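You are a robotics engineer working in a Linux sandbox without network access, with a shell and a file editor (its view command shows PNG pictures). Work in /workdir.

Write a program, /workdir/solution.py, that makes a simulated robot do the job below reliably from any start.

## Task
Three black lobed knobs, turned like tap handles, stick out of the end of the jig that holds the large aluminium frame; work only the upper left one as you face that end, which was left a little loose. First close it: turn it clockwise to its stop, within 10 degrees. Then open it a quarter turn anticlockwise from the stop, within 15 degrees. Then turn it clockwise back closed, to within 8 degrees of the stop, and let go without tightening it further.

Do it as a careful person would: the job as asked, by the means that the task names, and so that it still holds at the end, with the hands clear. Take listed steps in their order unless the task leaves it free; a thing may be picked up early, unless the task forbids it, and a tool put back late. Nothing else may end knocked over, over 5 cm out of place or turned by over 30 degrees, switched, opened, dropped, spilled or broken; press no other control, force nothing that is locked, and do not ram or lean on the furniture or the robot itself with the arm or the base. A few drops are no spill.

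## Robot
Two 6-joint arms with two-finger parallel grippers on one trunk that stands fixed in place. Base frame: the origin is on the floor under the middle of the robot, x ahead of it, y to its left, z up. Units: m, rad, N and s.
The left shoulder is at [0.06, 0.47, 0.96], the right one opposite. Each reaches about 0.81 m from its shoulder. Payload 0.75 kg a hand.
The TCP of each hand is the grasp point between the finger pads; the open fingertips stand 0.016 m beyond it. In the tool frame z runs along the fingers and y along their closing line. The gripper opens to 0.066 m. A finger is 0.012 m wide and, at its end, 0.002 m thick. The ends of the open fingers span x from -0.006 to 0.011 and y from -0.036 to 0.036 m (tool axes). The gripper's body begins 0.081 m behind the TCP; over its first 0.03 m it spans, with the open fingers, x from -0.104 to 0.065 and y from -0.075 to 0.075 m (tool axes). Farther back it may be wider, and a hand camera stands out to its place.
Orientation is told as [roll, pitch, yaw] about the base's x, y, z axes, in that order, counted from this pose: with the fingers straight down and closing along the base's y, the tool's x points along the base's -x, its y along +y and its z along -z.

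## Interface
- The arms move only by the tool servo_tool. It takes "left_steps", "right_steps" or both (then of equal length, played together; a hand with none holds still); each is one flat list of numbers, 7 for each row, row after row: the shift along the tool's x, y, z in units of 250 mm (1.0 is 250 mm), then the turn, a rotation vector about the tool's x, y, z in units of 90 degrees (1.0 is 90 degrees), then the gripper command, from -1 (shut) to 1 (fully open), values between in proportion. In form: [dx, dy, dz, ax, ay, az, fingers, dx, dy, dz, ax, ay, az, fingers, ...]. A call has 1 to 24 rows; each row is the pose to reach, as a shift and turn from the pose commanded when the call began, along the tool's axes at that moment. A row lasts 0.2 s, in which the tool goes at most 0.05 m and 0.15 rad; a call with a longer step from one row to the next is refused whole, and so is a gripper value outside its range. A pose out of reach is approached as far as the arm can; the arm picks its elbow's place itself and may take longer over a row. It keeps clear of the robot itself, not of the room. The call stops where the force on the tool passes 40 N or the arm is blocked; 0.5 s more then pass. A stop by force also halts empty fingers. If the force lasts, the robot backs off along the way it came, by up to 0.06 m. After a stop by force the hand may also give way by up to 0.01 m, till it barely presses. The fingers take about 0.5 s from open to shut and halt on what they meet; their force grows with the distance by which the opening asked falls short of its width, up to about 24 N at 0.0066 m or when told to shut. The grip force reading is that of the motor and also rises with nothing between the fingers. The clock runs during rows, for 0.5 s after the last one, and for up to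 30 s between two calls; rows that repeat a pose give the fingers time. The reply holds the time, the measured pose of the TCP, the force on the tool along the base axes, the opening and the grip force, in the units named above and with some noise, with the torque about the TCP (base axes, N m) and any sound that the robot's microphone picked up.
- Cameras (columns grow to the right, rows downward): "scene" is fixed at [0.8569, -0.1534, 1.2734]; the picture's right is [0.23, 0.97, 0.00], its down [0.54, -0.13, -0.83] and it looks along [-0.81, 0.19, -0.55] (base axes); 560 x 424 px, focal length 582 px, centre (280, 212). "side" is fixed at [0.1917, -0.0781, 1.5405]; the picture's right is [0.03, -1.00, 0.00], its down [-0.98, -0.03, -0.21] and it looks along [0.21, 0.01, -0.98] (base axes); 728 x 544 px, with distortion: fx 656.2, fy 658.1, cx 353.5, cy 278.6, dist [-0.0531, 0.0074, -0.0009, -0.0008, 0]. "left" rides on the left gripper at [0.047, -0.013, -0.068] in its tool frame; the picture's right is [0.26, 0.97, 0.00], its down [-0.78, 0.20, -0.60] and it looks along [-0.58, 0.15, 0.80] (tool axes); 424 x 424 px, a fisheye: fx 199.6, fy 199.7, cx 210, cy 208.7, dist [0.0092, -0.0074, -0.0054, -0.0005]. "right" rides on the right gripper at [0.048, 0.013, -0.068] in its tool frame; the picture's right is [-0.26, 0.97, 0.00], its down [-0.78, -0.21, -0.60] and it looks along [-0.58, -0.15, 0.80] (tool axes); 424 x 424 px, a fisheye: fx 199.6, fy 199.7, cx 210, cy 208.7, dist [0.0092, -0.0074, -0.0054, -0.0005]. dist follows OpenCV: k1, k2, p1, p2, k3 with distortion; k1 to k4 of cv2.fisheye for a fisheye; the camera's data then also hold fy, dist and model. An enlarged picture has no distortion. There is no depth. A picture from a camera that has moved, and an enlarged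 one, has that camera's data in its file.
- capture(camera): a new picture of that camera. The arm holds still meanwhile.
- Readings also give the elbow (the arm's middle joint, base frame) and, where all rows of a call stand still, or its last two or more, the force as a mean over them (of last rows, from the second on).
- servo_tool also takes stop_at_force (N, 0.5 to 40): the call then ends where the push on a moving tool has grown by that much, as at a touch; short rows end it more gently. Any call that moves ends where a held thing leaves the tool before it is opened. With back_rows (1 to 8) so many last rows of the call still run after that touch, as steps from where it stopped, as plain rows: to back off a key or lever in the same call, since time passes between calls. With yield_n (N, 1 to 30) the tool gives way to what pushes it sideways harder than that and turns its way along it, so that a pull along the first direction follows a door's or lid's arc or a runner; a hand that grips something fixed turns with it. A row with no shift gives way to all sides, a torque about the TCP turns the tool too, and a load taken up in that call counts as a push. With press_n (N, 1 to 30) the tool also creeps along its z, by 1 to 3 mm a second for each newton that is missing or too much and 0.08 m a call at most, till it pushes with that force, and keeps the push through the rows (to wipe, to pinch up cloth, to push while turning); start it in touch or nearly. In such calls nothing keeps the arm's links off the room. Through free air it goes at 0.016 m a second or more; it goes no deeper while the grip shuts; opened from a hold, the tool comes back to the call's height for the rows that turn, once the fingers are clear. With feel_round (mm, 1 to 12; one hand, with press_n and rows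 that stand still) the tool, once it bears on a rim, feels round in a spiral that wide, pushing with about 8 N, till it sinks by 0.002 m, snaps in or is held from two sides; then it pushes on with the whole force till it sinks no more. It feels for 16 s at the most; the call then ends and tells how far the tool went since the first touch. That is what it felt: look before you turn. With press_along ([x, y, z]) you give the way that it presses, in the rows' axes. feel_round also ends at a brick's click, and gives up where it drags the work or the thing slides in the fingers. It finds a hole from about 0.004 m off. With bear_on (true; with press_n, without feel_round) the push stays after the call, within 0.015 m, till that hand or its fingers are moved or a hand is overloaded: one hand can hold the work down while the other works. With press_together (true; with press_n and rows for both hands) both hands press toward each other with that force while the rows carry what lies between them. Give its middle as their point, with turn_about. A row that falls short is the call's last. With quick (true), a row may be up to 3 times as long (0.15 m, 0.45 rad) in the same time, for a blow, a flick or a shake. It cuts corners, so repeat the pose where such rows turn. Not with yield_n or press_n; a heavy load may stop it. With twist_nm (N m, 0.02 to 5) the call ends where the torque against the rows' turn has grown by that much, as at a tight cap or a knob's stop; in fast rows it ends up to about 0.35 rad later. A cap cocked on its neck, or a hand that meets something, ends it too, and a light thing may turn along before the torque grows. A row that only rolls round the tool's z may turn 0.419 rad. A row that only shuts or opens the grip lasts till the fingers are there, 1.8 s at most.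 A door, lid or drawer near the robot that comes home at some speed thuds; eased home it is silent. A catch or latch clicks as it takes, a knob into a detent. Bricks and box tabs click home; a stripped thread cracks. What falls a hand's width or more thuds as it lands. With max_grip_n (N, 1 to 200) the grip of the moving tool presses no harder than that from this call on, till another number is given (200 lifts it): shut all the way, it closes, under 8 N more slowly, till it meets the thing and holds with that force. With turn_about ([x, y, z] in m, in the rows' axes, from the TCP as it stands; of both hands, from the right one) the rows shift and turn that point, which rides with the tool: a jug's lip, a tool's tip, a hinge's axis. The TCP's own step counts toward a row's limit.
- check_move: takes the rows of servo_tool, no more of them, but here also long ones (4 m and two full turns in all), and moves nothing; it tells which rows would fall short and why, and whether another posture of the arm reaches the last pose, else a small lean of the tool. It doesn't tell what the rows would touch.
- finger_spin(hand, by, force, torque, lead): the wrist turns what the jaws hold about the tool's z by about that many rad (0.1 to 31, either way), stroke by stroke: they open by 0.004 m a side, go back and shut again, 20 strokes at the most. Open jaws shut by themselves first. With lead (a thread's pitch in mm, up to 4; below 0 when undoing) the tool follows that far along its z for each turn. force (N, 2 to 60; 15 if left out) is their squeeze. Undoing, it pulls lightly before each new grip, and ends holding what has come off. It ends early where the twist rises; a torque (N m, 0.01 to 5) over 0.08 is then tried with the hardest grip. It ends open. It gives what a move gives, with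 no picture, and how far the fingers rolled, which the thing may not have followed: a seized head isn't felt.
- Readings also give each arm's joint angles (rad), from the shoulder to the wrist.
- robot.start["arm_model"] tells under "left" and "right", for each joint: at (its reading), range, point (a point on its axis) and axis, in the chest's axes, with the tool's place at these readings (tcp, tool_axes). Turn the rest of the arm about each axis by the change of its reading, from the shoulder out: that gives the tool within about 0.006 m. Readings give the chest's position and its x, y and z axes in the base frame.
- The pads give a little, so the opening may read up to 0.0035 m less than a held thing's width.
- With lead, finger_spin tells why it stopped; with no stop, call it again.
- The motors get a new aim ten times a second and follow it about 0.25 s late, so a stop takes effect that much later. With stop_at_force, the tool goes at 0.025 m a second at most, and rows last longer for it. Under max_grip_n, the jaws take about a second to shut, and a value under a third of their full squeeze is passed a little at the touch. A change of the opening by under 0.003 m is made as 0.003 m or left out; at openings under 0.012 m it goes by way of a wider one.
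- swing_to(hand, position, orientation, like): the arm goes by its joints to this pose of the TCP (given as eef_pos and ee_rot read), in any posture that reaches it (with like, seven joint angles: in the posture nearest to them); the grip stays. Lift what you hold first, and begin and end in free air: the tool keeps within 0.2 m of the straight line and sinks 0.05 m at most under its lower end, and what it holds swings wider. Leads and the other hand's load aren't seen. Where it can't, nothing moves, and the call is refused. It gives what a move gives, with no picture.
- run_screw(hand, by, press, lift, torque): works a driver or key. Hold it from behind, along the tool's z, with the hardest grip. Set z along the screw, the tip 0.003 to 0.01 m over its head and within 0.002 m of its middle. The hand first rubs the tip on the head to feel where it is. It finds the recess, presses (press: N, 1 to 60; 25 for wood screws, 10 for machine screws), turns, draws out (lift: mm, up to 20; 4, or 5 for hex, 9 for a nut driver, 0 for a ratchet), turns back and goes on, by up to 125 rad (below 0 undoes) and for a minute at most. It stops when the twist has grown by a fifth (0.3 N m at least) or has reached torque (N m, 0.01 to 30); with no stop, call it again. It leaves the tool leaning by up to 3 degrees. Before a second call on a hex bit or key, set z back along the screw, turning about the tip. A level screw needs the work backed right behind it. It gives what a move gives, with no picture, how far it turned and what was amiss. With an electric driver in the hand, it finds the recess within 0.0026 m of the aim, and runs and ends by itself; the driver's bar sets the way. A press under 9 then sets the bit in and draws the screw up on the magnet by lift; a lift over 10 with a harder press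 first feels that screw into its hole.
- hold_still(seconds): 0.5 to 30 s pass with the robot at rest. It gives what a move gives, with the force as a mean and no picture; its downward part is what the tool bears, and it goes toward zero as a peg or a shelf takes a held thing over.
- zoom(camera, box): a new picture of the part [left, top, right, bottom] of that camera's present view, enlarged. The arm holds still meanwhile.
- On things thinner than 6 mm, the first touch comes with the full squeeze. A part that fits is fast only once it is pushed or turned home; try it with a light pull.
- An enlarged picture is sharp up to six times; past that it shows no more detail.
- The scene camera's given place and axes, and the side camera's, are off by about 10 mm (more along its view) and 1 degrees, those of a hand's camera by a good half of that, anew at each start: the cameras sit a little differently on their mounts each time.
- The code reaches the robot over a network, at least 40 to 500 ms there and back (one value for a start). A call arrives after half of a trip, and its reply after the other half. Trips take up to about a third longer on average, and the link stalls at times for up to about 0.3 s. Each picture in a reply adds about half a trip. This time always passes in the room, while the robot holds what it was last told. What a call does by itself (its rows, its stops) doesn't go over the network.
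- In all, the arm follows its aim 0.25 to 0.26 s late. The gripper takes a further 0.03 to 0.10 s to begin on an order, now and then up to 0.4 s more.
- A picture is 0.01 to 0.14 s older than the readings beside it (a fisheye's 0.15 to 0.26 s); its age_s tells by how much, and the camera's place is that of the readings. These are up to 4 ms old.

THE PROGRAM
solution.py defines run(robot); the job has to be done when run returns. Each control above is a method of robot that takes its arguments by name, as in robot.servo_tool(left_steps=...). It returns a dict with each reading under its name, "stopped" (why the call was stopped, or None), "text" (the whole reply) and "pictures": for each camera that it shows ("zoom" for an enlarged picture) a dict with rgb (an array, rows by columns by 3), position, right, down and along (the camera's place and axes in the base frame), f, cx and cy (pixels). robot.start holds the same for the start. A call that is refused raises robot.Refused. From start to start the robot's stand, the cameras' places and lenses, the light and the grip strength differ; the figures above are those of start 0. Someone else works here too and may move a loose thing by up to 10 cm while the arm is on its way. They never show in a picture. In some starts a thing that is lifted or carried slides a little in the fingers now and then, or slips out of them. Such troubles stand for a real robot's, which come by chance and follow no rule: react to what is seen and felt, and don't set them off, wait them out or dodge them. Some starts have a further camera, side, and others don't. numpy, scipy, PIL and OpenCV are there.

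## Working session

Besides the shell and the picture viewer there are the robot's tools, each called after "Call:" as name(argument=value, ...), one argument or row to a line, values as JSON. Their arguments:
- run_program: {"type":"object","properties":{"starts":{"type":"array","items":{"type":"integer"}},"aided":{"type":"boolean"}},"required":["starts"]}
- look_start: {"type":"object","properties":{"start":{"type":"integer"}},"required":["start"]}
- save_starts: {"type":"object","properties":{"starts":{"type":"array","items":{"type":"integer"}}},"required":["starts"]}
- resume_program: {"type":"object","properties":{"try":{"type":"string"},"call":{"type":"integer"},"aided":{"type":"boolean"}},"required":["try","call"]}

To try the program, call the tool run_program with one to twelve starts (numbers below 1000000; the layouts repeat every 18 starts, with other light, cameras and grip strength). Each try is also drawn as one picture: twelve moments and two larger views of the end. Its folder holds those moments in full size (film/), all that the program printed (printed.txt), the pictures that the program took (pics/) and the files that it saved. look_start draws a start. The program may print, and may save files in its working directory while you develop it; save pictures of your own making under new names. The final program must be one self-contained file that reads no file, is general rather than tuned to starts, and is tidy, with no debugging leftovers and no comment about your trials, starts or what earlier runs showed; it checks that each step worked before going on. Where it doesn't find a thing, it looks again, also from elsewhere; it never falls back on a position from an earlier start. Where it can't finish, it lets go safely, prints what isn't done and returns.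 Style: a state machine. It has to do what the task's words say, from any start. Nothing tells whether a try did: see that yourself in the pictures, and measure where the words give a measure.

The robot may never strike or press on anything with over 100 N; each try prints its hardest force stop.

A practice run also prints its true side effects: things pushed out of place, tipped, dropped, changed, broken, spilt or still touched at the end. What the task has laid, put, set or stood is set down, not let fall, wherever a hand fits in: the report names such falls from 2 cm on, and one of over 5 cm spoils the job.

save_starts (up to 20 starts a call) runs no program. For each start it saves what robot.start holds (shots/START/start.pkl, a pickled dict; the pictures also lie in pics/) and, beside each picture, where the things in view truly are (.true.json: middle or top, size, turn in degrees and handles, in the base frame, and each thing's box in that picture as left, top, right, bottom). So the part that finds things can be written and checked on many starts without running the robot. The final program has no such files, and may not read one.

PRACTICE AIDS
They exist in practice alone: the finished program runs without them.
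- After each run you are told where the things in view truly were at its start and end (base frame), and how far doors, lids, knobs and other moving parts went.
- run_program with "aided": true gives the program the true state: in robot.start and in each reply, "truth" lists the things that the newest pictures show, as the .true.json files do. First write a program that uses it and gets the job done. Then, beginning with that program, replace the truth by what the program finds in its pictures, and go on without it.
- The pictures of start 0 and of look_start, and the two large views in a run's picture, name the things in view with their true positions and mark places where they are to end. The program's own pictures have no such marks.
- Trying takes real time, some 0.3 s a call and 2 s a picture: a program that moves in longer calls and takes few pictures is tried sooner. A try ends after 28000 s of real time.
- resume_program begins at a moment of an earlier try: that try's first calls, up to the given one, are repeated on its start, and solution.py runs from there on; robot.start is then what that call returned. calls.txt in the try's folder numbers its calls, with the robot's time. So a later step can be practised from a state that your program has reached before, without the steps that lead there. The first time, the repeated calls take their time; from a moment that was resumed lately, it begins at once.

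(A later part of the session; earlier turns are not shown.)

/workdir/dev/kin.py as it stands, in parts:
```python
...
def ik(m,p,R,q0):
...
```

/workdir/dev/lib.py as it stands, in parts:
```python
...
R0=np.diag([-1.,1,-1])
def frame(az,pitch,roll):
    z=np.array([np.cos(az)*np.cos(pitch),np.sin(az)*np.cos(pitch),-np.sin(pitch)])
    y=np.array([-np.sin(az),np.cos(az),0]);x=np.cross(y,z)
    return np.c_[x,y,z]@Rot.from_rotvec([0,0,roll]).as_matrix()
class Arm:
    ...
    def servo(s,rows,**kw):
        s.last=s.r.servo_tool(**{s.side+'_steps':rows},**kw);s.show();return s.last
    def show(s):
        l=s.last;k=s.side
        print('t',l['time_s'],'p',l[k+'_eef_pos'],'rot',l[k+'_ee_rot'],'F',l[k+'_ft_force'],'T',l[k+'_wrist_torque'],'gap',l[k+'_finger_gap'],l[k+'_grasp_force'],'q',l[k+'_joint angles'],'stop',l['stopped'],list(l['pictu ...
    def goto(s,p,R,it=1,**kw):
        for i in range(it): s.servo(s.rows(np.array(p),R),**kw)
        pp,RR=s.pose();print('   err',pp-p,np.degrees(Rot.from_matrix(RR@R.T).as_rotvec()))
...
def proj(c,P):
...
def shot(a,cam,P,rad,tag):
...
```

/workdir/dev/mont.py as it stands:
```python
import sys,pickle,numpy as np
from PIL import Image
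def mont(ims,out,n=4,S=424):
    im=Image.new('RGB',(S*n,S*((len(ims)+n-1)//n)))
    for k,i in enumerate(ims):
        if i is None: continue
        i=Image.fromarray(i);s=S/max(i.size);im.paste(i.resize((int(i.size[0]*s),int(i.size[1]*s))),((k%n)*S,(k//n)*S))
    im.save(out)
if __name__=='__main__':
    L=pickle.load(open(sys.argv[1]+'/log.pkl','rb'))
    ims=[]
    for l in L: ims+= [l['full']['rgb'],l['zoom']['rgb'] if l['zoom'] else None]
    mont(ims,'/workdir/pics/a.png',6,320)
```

View /workdir/pics/a.png

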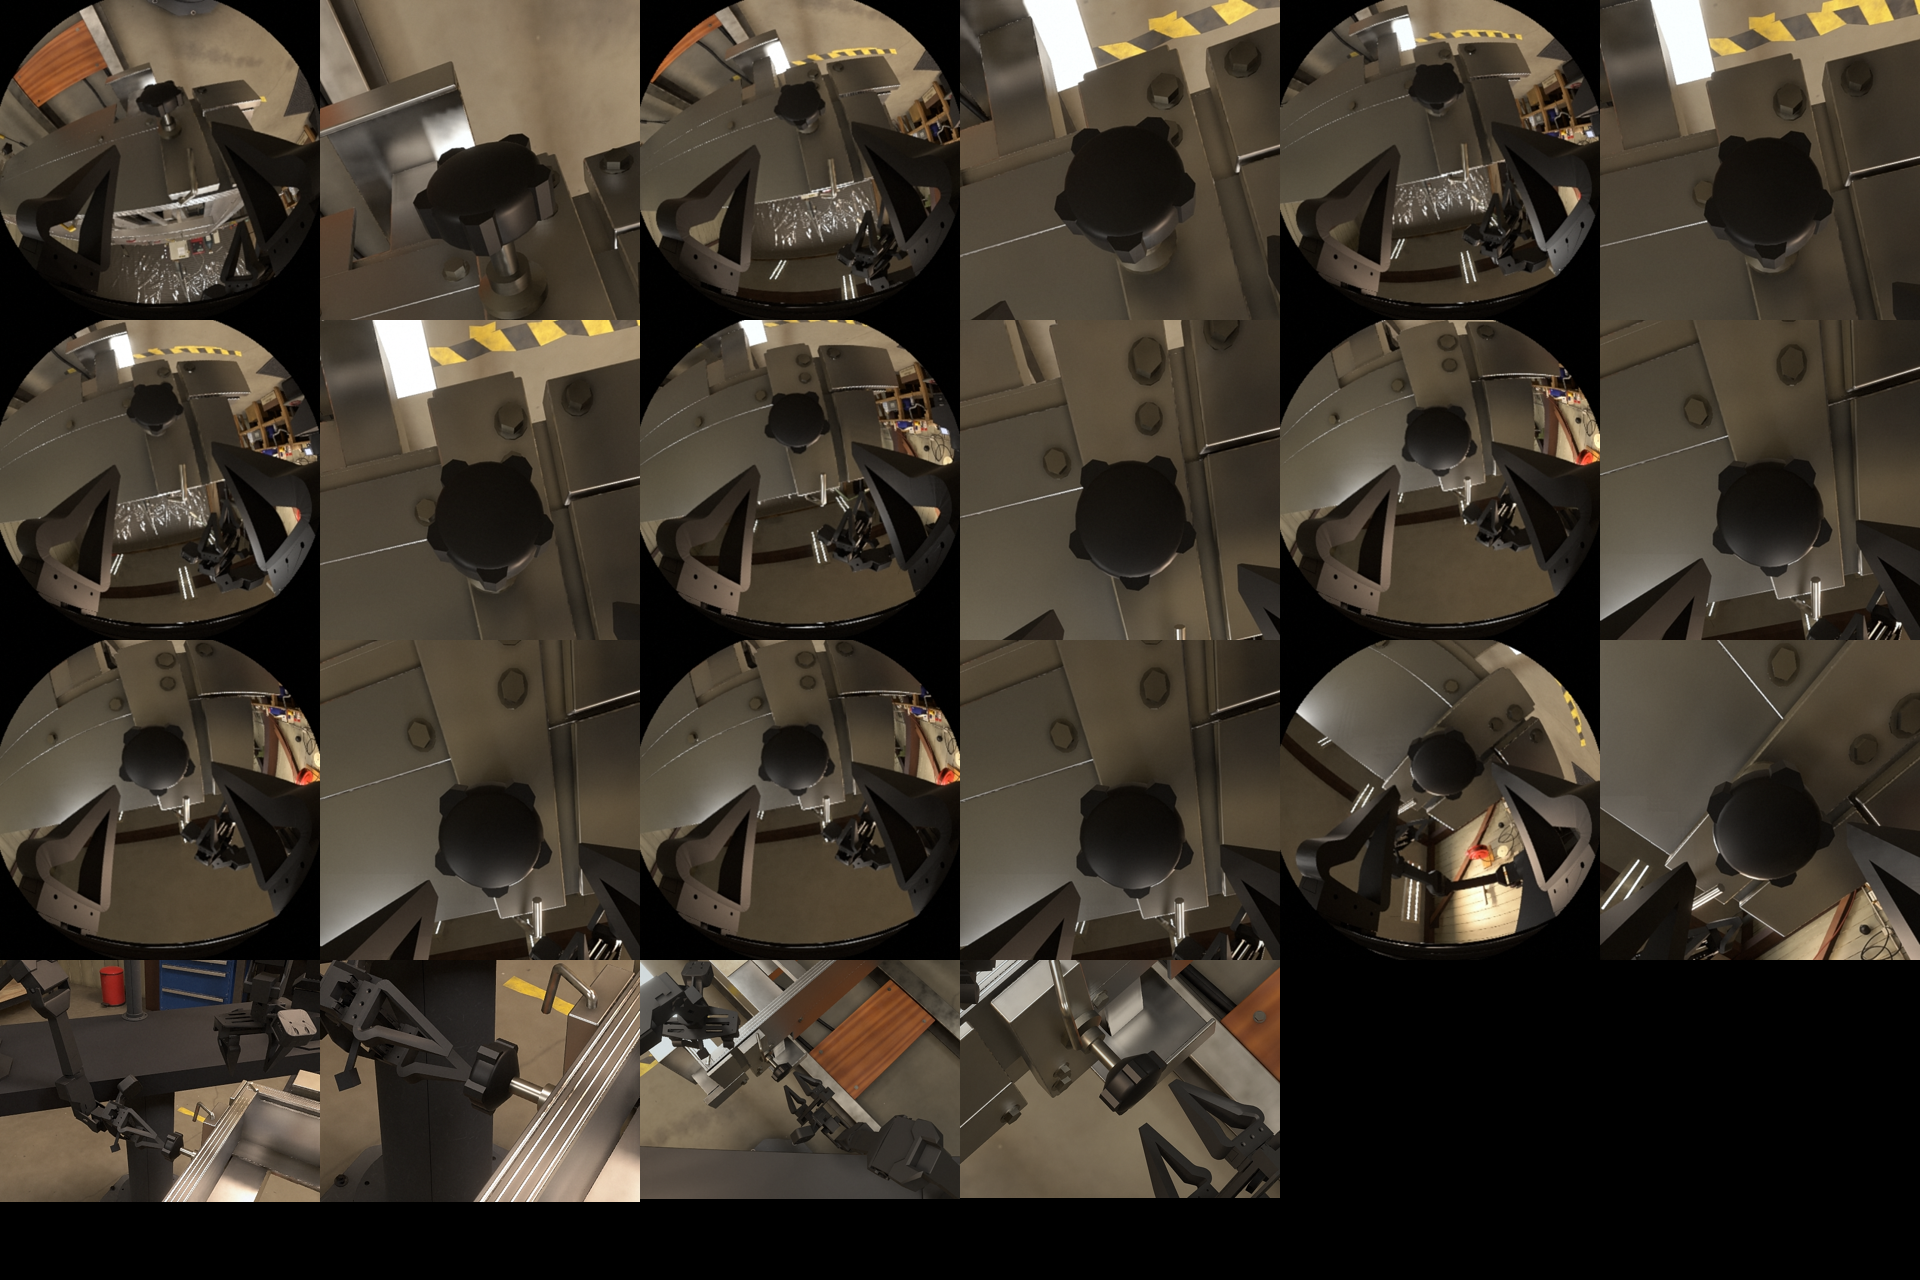

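```bash
cd /workdir; python3 -c "
import sys;sys.path.insert(0,'dev')
from mont import *
L=pickle.load(open('runs/003_start0/log.pkl','rb'))
Z=pickle.load(open('runs/002_start0/z.pkl','rb'))
g=lambda a:(255*(a/255.)**0.55).astype('uint8')
import cv2
def grid(a):
    a=g(a).copy()
    return a
mont([g(L[0]['zoom']['rgb'][150:424,100:374]),g(L[1]['zoom']['rgb'][130:404,90:364]),g(L[4]['zoom']['rgb'][130:404,90:364]),g(L[10]['zoom']['rgb'][150:400,200:450]),g(Z['side']['rgb'][200:530,200:530]),g(Z['scene']['rgb'][50:350,120:420])],'pics/a.png',3,600)
for l in L: print(l['tag'],l['zoom']['f'],l['zoom']['cx'],l['zoom']['cy'],l['zoom']['rgb'].shape)
"
```

```text
(0, 70, 0.13, 0) 559.5 213.6 487.9 (424, 424, 3)
(0, 45, 0.11, 0) 520.9 213.5 443.9 (424, 424, 3)
(20, 25, 0.09, 0) 423.6 230.0 480.9 (424, 424, 3)
(25, 0, 0.08, 0) 408.4 236.0 476.7 (424, 424, 3)
(10, 0, 0.05, 0) 366.0 231.5 415.4 (424, 424, 3)
(0, 0, 0.045, 0) 305.0 225.6 342.1 (424, 424, 3)
(0, 0, 0.045, 60) 296.1 232.4 343.7 (424, 424, 3)
(0, 0, 0.045, 120) 294.5 235.1 345.3 (424, 424, 3)
(0, 0, 0.045, -60) 316.8 209.0 321.3 (424, 424, 3)
scene 1461.3 244.9 -85.3 (424, 560, 3)
side 2120.9 493.5 354.0 (543, 728, 3)
```

View /workdir/pics/a.png

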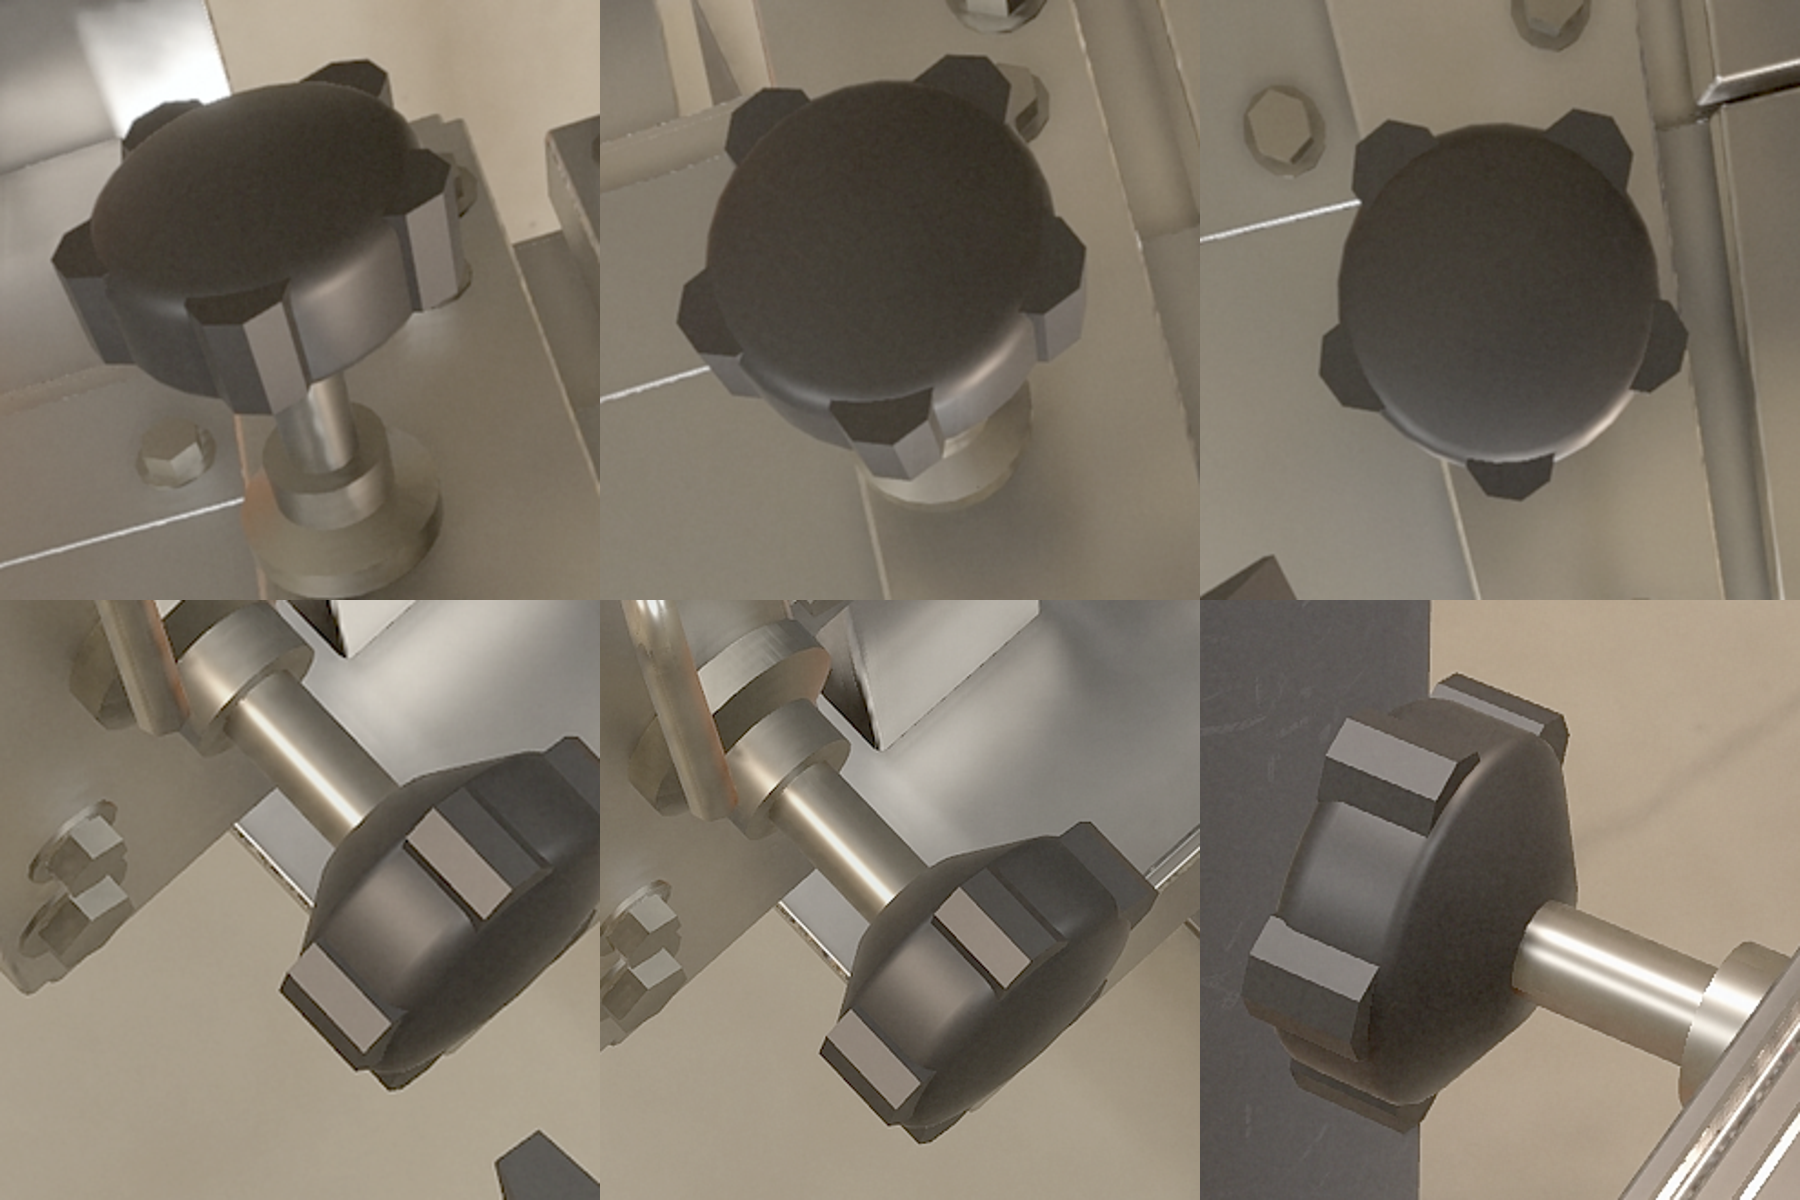

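```bash
cd /workdir/dev; cat > shape.py <<'E'
from lib import *
import cv2
from mont import mont
from scipy.optimize import least_squares
from scipy.ndimage import map_coordinates, gaussian_filter
names='Rf z0 Rb z1 z2 Rc z3 Rl rl l1 l2'.split()
S0=np.array([0.016,0.0,0.0255,0.003,0.017,0.011,0.027,0.0235,0.007,0.003,0.017])
def ring(r,z,n,c=(0,0),ph=0):
    a=np.arange(n)*2*np.pi/n+ph
    return np.c_[c[0]+r*np.cos(a),c[1]+r*np.sin(a),np.full(n,z)]
def parts(S):
    Rf,z0,Rb,z1,z2,Rc,z3,Rl,rl,l1,l2=S
    P=[np.vstack([ring(Rf,0,48),ring(Rb,z1,48),ring(Rb,z2,48),ring(Rc,z3,48)])]
    for k in range(5):
        c=Rl*np.cos(k*2*np.pi/5),Rl*np.sin(k*2*np.pi/5)
        P.append(np.vstack([ring(rl,l1,16,c),ring(rl,l2,16,c)]))
    return P
def contour(cam,S,p,R,step=3):
    P=parts(S);off=np.cumsum([0]+[len(x) for x in P]);U=[proj(cam,x@R.T+p).astype(np.float32) for x in P]
    H=[cv2.convexHull(u,returnPoints=False)[:,0] for u in U]
    out=[]
    for k,(u,h) in enumerate(zip(U,H)):
        c=u.mean(0)
        for i,j in zip(h,np.roll(h,-1)):
            d=u[j]-u[i];L=np.linalg.norm(d)
            if L<.3: continue
            n=np.array([d[1],-d[0]])/L
            if n@(u[i]-c)<0:n=-n
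            m=max(1,int(L/step))
            for t in (np.arange(m)+.5)/m:
                x=u[i]+t*d
                if all(cv2.pointPolygonTest(U[q][H[q]],(float(x[0]),float(x[1])),True)<-1.5 for q in range(len(P)) if q!=k):
                    out.append((off[k]+i,off[k]+j,t,*n,*x))
    return np.array(out)
def search(cam,C,w):
    g=cam['g'];s=np.arange(-w-1,w+1.01,.5)
    X=C[:,None,5:7]+s[None,:,None]*C[:,None,3:5]-0.5
    v=map_coordinates(g,[X[...,1],X[...,0]],order=1,mode='nearest')
    d=v[:,4:]-v[:,:-4];i=(d*np.exp(-.5*(s[2:-2]/w)**2)).argmax(1)
    return C[:,5:7]+s[2:-2][i,None]*C[:,3:5],d[np.arange(len(i)),i]
if __name__=='__main__':
    L=pickle.load(open('../runs/003_start0/log.pkl','rb'));Z=pickle.load(open('../runs/002_start0/z.pkl','rb'))
    cams=[L[i]['zoom'] for i in (0,1,2,3,4,5,8)]+[Z['side'],Z['scene'],Z['left'],Z['right'],L[10]['zoom']]
    poses=[]
    for c in cams:
        gr=c['rgb'].astype(np.float32).mean(2);c['g']=gaussian_filter(np.log(gr+8),.7)
        best=None
        F=frame(np.pi/4,0,0);p0=np.array([.385,-.025,.785])-0.005*F[:,2]
        dist=np.linalg.norm(p0-c['position'])
        for ph in range(0,72,8):
          for sc in (.94,1,1.06):
            R=frame(np.pi/4,0,np.radians(ph));p=c['position']+(p0-c['position'])*sc
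            C=contour(c,S0,p,R);k=int(c['f']*0.003/dist)+1
            Hh,W=gr.shape;rr=int(c['f']*0.03/dist)
            dx,dy=np.meshgrid(np.arange(-rr,rr,2),np.arange(-rr,rr,2));D=np.c_[dx.ravel(),dy.ravel()]
            C=C[::2];gg=gaussian_filter(c['g'],1.5)
            def smp(X): return gg[np.clip(X[...,1].astype(int),0,Hh-1),np.clip(X[...,0].astype(int),0,W-1)]
            X=C[None,:,5:7]+D[:,None]
            sc_=np.clip(smp(X+k*.7*C[:,3:5])-smp(X-k*.7*C[:,3:5]),-.3,.3).mean(1);i=sc_.argmax()
            if best is None or sc_[i]>best[0]:
                z=(p-c['position'])@c['along']
                best=(sc_[i],p+(D[i,0]*c['right']+D[i,1]*c['down'])*z/c['f'],R,ph)
        poses.append([best[1],best[2]]);print(best[0],best[1],best[3])
    S=S0.copy()
    for it in range(14):
        obs=[]
        for c,(p,R) in zip(cams,poses):
            C=contour(c,S,p,R);T,w=search(c,C,max(2,7-it));obs.append((C,T,np.clip(w/.25,0,1)))
        def res(x):
            Sx=S+x[:11]*1e-3*(it>2);Sx[2]=S0[2];V=np.vstack(parts(Sx));r=[x[:11]*.3]
            for k,(c,(p,R),(C,T,w)) in enumerate(zip(cams,poses,obs)):
                y=x[11+6*k:17+6*k];Rk=Rot.from_rotvec(y[3:]*.01).as_matrix()@R
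                M=V[C[:,0].astype(int)]*(1-C[:,2:3])+V[C[:,1].astype(int)]*C[:,2:3]
                r.append(((proj(c,M@Rk.T+p+y[:3]*1e-3)-T)*C[:,3:5]).sum(1)*w);r.append(y*.1)
            return np.concatenate(r)
        r=least_squares(res,np.zeros(11+6*len(cams)),loss='cauchy',f_scale=1.,max_nfev=8);x=r.x
        S=S+x[:11]*1e-3*(it>2);S[2]=S0[2]
        for k in range(len(cams)):
            y=x[11+6*k:17+6*k];poses[k]=[poses[k][0]+y[:3]*1e-3,Rot.from_rotvec(y[3:]*.01).as_matrix()@poses[k][1]]
    print(dict(zip(names,np.round(S*1e3,2))),r.cost)
    ims=[]
    for c,(p,R) in zip(cams,poses):
        d=np.linalg.norm(p-c['position']);d0=np.linalg.norm(np.array([.385,-.025,.785])-c['position'])
        print(p,R[:,2],round(np.degrees(np.arctan2(R[:,0]@F[:,1],R[:,0]@F[:,0]))%72,1),round(d,4),round(d0,4))
        C=contour(c,S,p,R);im=cv2.resize((255*(c['rgb']/255.)**.55).astype('uint8'),None,fx=3,fy=3)
        for x in C[:,5:7]: cv2.circle(im,(int(x[0]*3),int(x[1]*3)),2,(0,255,0),-1)
        lo=np.maximum((C[:,5:7].min(0)*3-30).astype(int),0);hi=(C[:,5:7].max(0)*3+30).astype(int)
        ims.append(im[lo[1]:hi[1],lo[0]:hi[0]])
    mont(ims,'../pics/a.png',4,400)
    pickle.dump((S,poses),open('shape.pkl','wb'))
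E
time python3 shape.py
```

```text
0.24856563 [ 0.3748 -0.0323  0.7935] 40
0.2704015 [ 0.3804 -0.0283  0.7806] 40
0.275449 [ 0.3799 -0.0269  0.7811] 40
0.27285874 [ 0.3801 -0.0269  0.7817] 40
0.2830923 [ 0.374  -0.0334  0.7864] 40
0.2824765 [ 0.3741 -0.0328  0.7856] 40
0.26725686 [ 0.3762 -0.0266  0.7844] 48
0.29985896 [ 0.3635 -0.0441  0.8288] 40
0.21073133 [ 0.4069 -0.0316  0.8203] 48
0.27361092 [ 0.372  -0.0169  0.795 ] 48
0.23194586 [ 0.3757 -0.0416  0.8013] 40
0.2996242 [ 0.3627 -0.0431  0.8286] 48
{'Rf': np.float64(22.25), 'z0': np.float64(-0.0), 'Rb': np.float64(25.5), 'z1': np.float64(2.98), 'z2': np.float64(18.07), 'Rc': np.float64(11.86), 'z3': np.float64(27.49), 'Rl': np.float64(23.11), 'rl': np.float64(7.59), 'l1': np.float64(0.99), 'l2': np.float64(17.01)} 193.38451779099842
[ 0.378  -0.0304  0.7883] [ 0.6944  0.7195 -0.0089] 43.3 0.1961 0.2036
[ 0.3843 -0.0231  0.7737] [0.7411 0.6445 0.1882] 38.2 0.1919 0.1854
[ 0.3799 -0.028   0.7796] [0.6863 0.7137 0.1397] 42.6 0.1735 0.176
[ 0.3792 -0.029   0.7809] [0.6979 0.7004 0.1495] 42.6 0.1683 0.1728
[ 0.3756 -0.0317  0.7872] [ 0.7035  0.7106 -0.0108] 43.1 0.1351 0.1465
[ 0.3761 -0.0306  0.7867] [0.7246 0.6875 0.047 ] 43.5 0.1126 0.122
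[ 0.3734 -0.027   0.7857] [ 0.7901  0.6029 -0.1108] 46.0 0.1156 0.1219
[ 0.3674 -0.0435  0.8165] [ 0.7081  0.706  -0.0116] 44.7 0.7459 0.7816
[ 0.3922 -0.0258  0.803 ] [0.7043 0.7099 0.0097] 44.8 0.6734 0.6912
[ 0.3732 -0.0167  0.7918] [0.7063 0.7072 0.0325] 46.1 0.2673 0.2782
[ 0.378  -0.0357  0.7898] [ 0.6841  0.7293 -0.0134] 44.6 0.3166 0.3267
[ 0.3675 -0.0435  0.8159] [ 0.7075  0.7066 -0.0117] 44.7 0.7464 0.7816
real	0m20.081s
user	0m27.498s
sys	0m0.771s
```

View /workdir/pics/a.png

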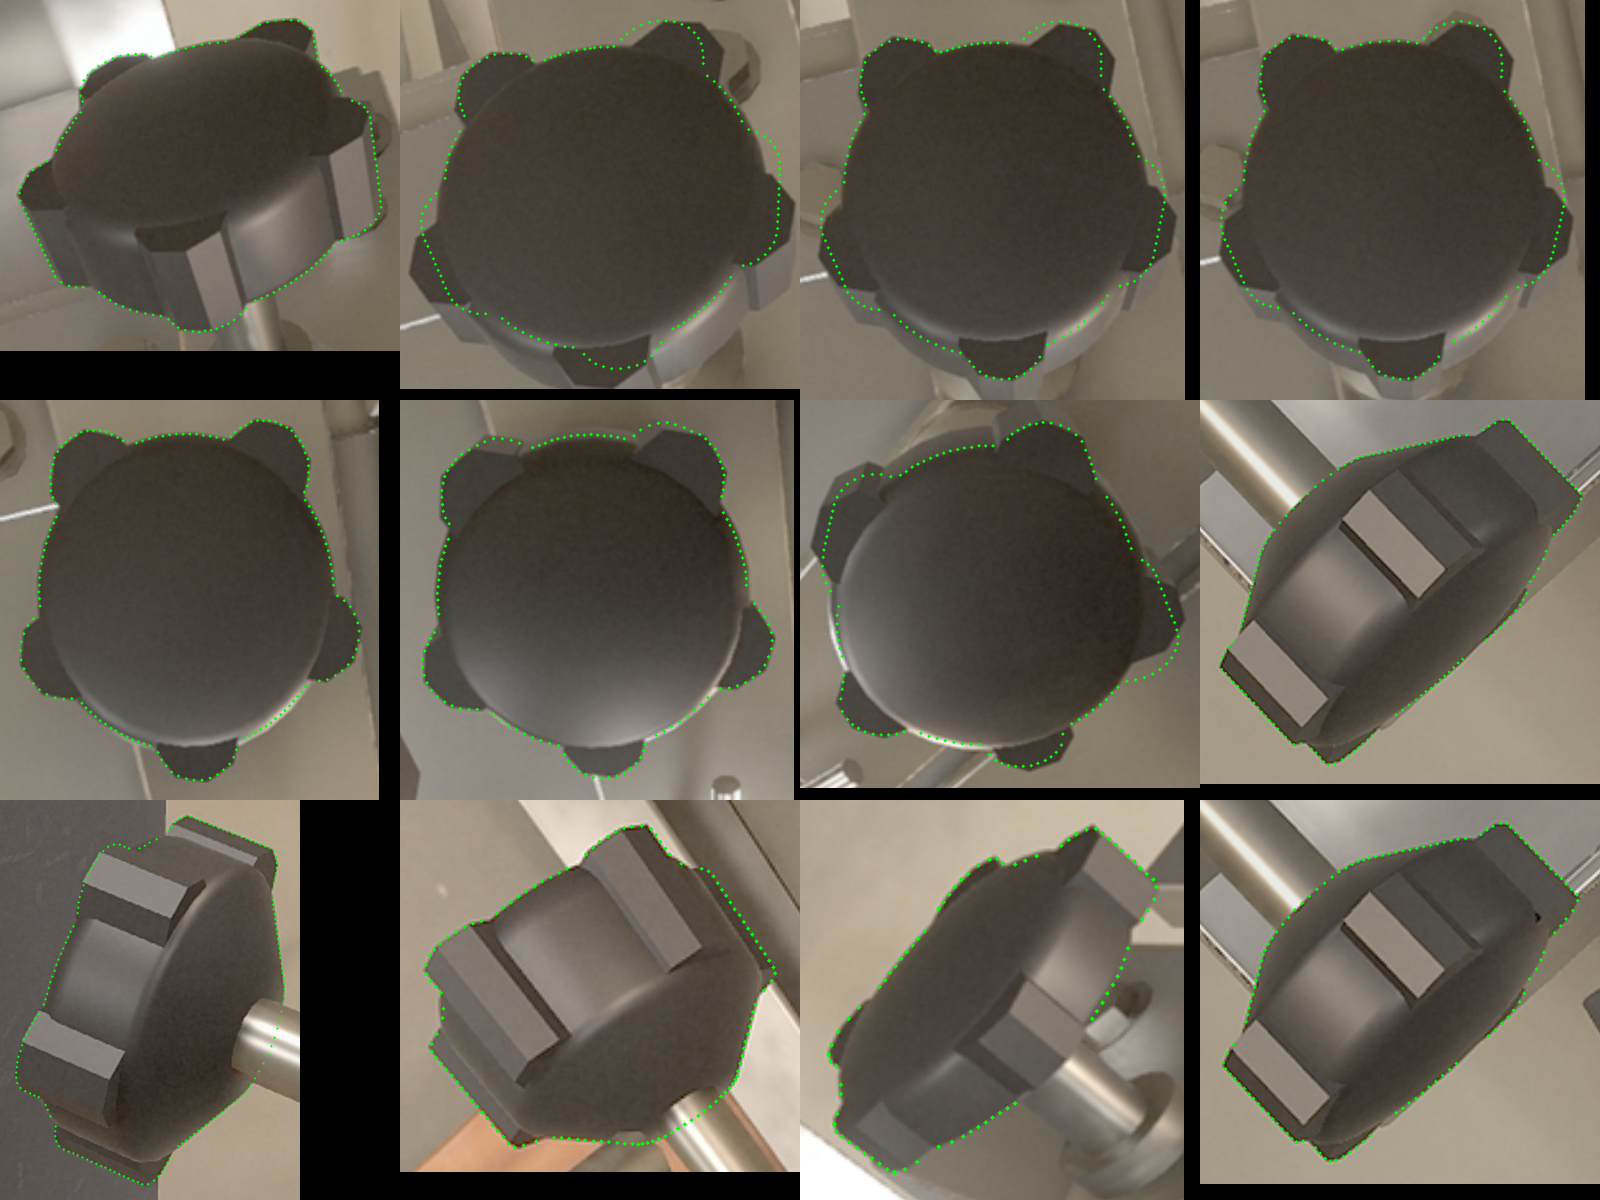

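```bash
cd /workdir/dev; cat > fing0.py <<'E'
from lib import *
import cv2
from mont import mont
ims=[]
for i in range(18):
    s=pickle.load(open(f'../shots/{i}/start.pkl','rb'));c=s['pictures']['right']
    p=np.array(s['right_eef_pos']);R=Rot.from_euler('xyz',s['right_ee_rot']).as_matrix()@R0
    print(i,R.T@(c['position']-p),R.T@c['along'],R.T@c['right'],c['f'],c['cx'],c['cy'],c['rgb'].shape,s['right_finger_gap'])
    P=np.array([[x,y,z] for y in (-.033,.033) for x,z in ((-.006,.016),(.006,.016),(0,0))])
    U=proj(c,P@R.T+p)
    im=cv2.resize((255*(c['rgb']/255.)**.55).astype('uint8'),None,fx=3,fy=3,interpolation=cv2.INTER_CUBIC)
    for u in U: cv2.circle(im,(int(u[0]*3),int(u[1]*3)),4,(0,255,0),-1)
    if i<8: ims.append(im[330:330+480,300:300+800])
from PIL import Image
Image.fromarray(np.vstack([np.hstack(ims[k:k+2]) for k in range(0,6,2)])).save('../pics/a.png')
E
python3 fing0.py
```

```text
0 [ 0.0476  0.012  -0.0681] [-0.5765 -0.1528  0.8027] [-0.2577  0.9662 -0.0012] 199.6 210.0 208.7 (424, 424, 3) 0.066
1 [ 0.0469  0.0132 -0.0684] [-0.5761 -0.1534  0.8028] [-0.2571  0.9664  0.0002] 199.6 210.0 208.7 (424, 424, 3) 0.0659
2 [ 0.0479  0.0124 -0.068 ] [-0.5761 -0.1522  0.8031] [-0.2544  0.9671  0.0008] 199.6 210.0 208.7 (424, 424, 3) 0.066
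3 [ 0.048   0.0129 -0.0682] [-0.5755 -0.1522  0.8035] [-0.2562  0.9666 -0.0005] 199.6 210.0 208.7 (424, 424, 3) 0.066
4 [ 0.0514  0.0134 -0.0658] [-0.5779 -0.1513  0.8019] [-0.2553  0.9669 -0.0016] 199.6 210.0 208.7 (424, 424, 3) 0.066
5 [ 0.0474  0.013  -0.0682] [-0.5764 -0.1516  0.8029] [-0.2555  0.9668 -0.001 ] 199.6 210.0 208.7 (424, 424, 3) 0.0659
6 [ 0.0482  0.0125 -0.0682] [-0.5766 -0.1519  0.8027] [-0.257   0.9664 -0.0018] 199.6 210.0 208.7 (424, 424, 3) 0.066
7 [ 0.0479  0.0129 -0.068 ] [-0.5778 -0.1535  0.8016] [-0.2567  0.9665 -0.0001] 199.6 210.0 208.7 (424, 424, 3) 0.0659
8 [ 0.0479  0.012  -0.0681] [-0.5764 -0.1518  0.8029] [-0.2559  0.9667 -0.0008] 199.6 210.0 208.7 (424, 424, 3) 0.066
9 [ 0.0477  0.013  -0.0683] [-0.5771 -0.153   0.8022] [-0.2559  0.9668  0.0002] 199.6 210.0 208.7 (424, 424, 3) 0.066
10 [ 0.0474  0.0119 -0.0684] [-0.5775 -0.1534  0.8019] [-0.2555  0.9668  0.0009] 199.6 210.0 208.7 (424, 424, 3) 0.0659
11 [ 0.0484  0.0124 -0.0685] [-0.5774 -0.1529  0.802 ] [-0.2555  0.9667  0.0004] 199.6 210.0 208.7 (424, 424, 3) 0.0661
12 [ 0.0477  0.013  -0.068 ] [-0.576  -0.1525  0.803 ] [-0.2545  0.967   0.0012] 199.6 210.0 208.7 (424, 424, 3) 0.0661
13 [ 0.0479  0.013  -0.0685] [-0.5761 -0.1561  0.8023] [-0.2588  0.9659  0.0021] 199.6 210.0 208.7 (424, 424, 3) 0.066
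14 [ 0.0476  0.0123 -0.0681] [-0.5779 -0.1527  0.8017] [-0.2554  0.9669  0.0002] 199.6 210.0 208.7 (424, 424, 3) 0.066
15 [ 0.0471  0.0128 -0.0684] [-0.5773 -0.1526  0.8021] [-0.2553  0.9669  0.0003] 199.6 210.0 208.7 (424, 424, 3) 0.0661
16 [ 0.0472  0.0131 -0.0684] [-0.578  -0.1525  0.8016] [-0.2565  0.9665 -0.0011] 199.6 210.0 208.7 (424, 424, 3) 0.0659
17 [ 0.0479  0.0125 -0.0678] [-0.5769 -0.152   0.8024] [-0.2558  0.9668 -0.0007] 199.6 210.0 208.7 (424, 424, 3) 0.066
```

View /workdir/pics/a.png

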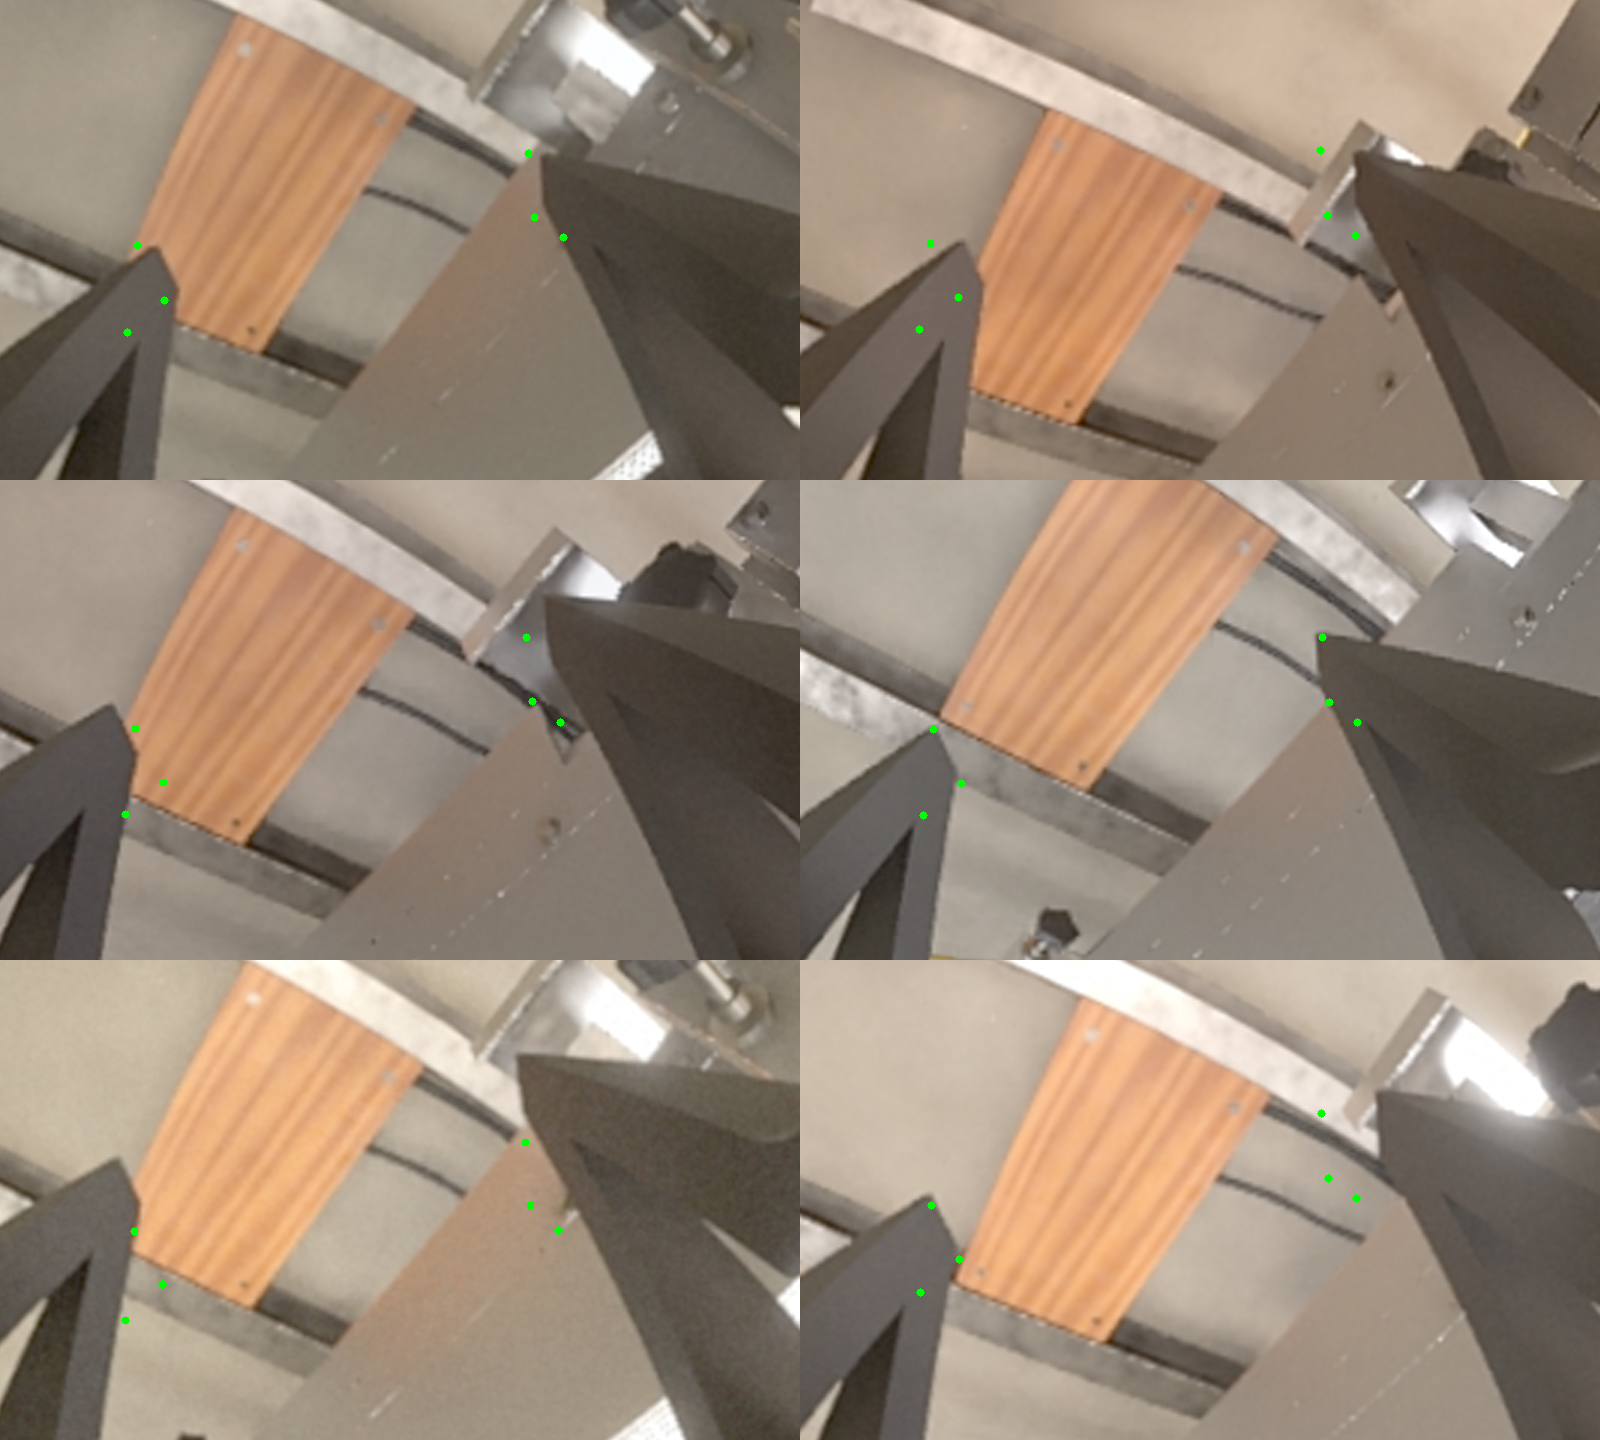

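```bash
cat > /workdir/solution.py <<'E'
import sys; sys.path.insert(0,'/workdir/dev')
from lib import *
from kin import ik
def rpy(R): return [float(x) for x in Rot.from_matrix(R@R0).as_euler('xyz')]
def run(robot):
    a=Arm(robot);t=robot.start['truth'][0];h=np.array(t['handles'][0]);az=np.pi/4;m=robot.start['arm_model']['right']
    for g in (1,0.33,-0.33,-1):
        a.g=g;a.servo([0,0,0,0,0,0,g]*3)
        c=robot.capture(camera='right')['pictures']['right']
        z=robot.zoom(camera='right',box=[90,90,330,330])['pictures']['zoom']
        a.log.append(dict(tag=('finger',g),full=c,zoom=z,read={k:v for k,v in a.last.items() if k!='pictures'}))
    a.g=1;a.servo([0,0,0,0,0,0,1]*3)
    shot(a,'scene',h,0.07,'scene')
    if 'side' in robot.start['pictures']: shot(a,'side',h,0.07,'side')
    for k,(daz,pitch,back,roll) in enumerate(((0,75,0.12,0),(10,20,0.085,0),(5,10,0.065,0),(0,0,0.047,0),(0,0,0.047,60),(0,0,0.047,120),(0,0,0.047,-60),(0,0,0.047,-120))):
        R=frame(az+np.radians(daz),np.radians(pitch),np.radians(roll));p=h-back*R[:,2]
        print(daz,pitch,back,roll)
        if k==1:
            q,e=ik(m,p,R,[1,.7,0,2,0,-.8,0]);print(q,e)
            try: a.last=robot.swing_to(hand='right',position=[float(x) for x in p],orientation=rpy(R),like=[float(x) for x in q]);a.show()
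            except robot.Refused as e: print('refused',e);return
            a.goto(p,R)
        elif k==6:
            a.goto(p,frame(az,0,0));a.goto(p,R,it=2,stop_at_force=25)
        else: a.goto(p,R,it=2)
        shot(a,'right',h,0.05,(daz,pitch,back,roll))
E
```

```text
(no output)
```

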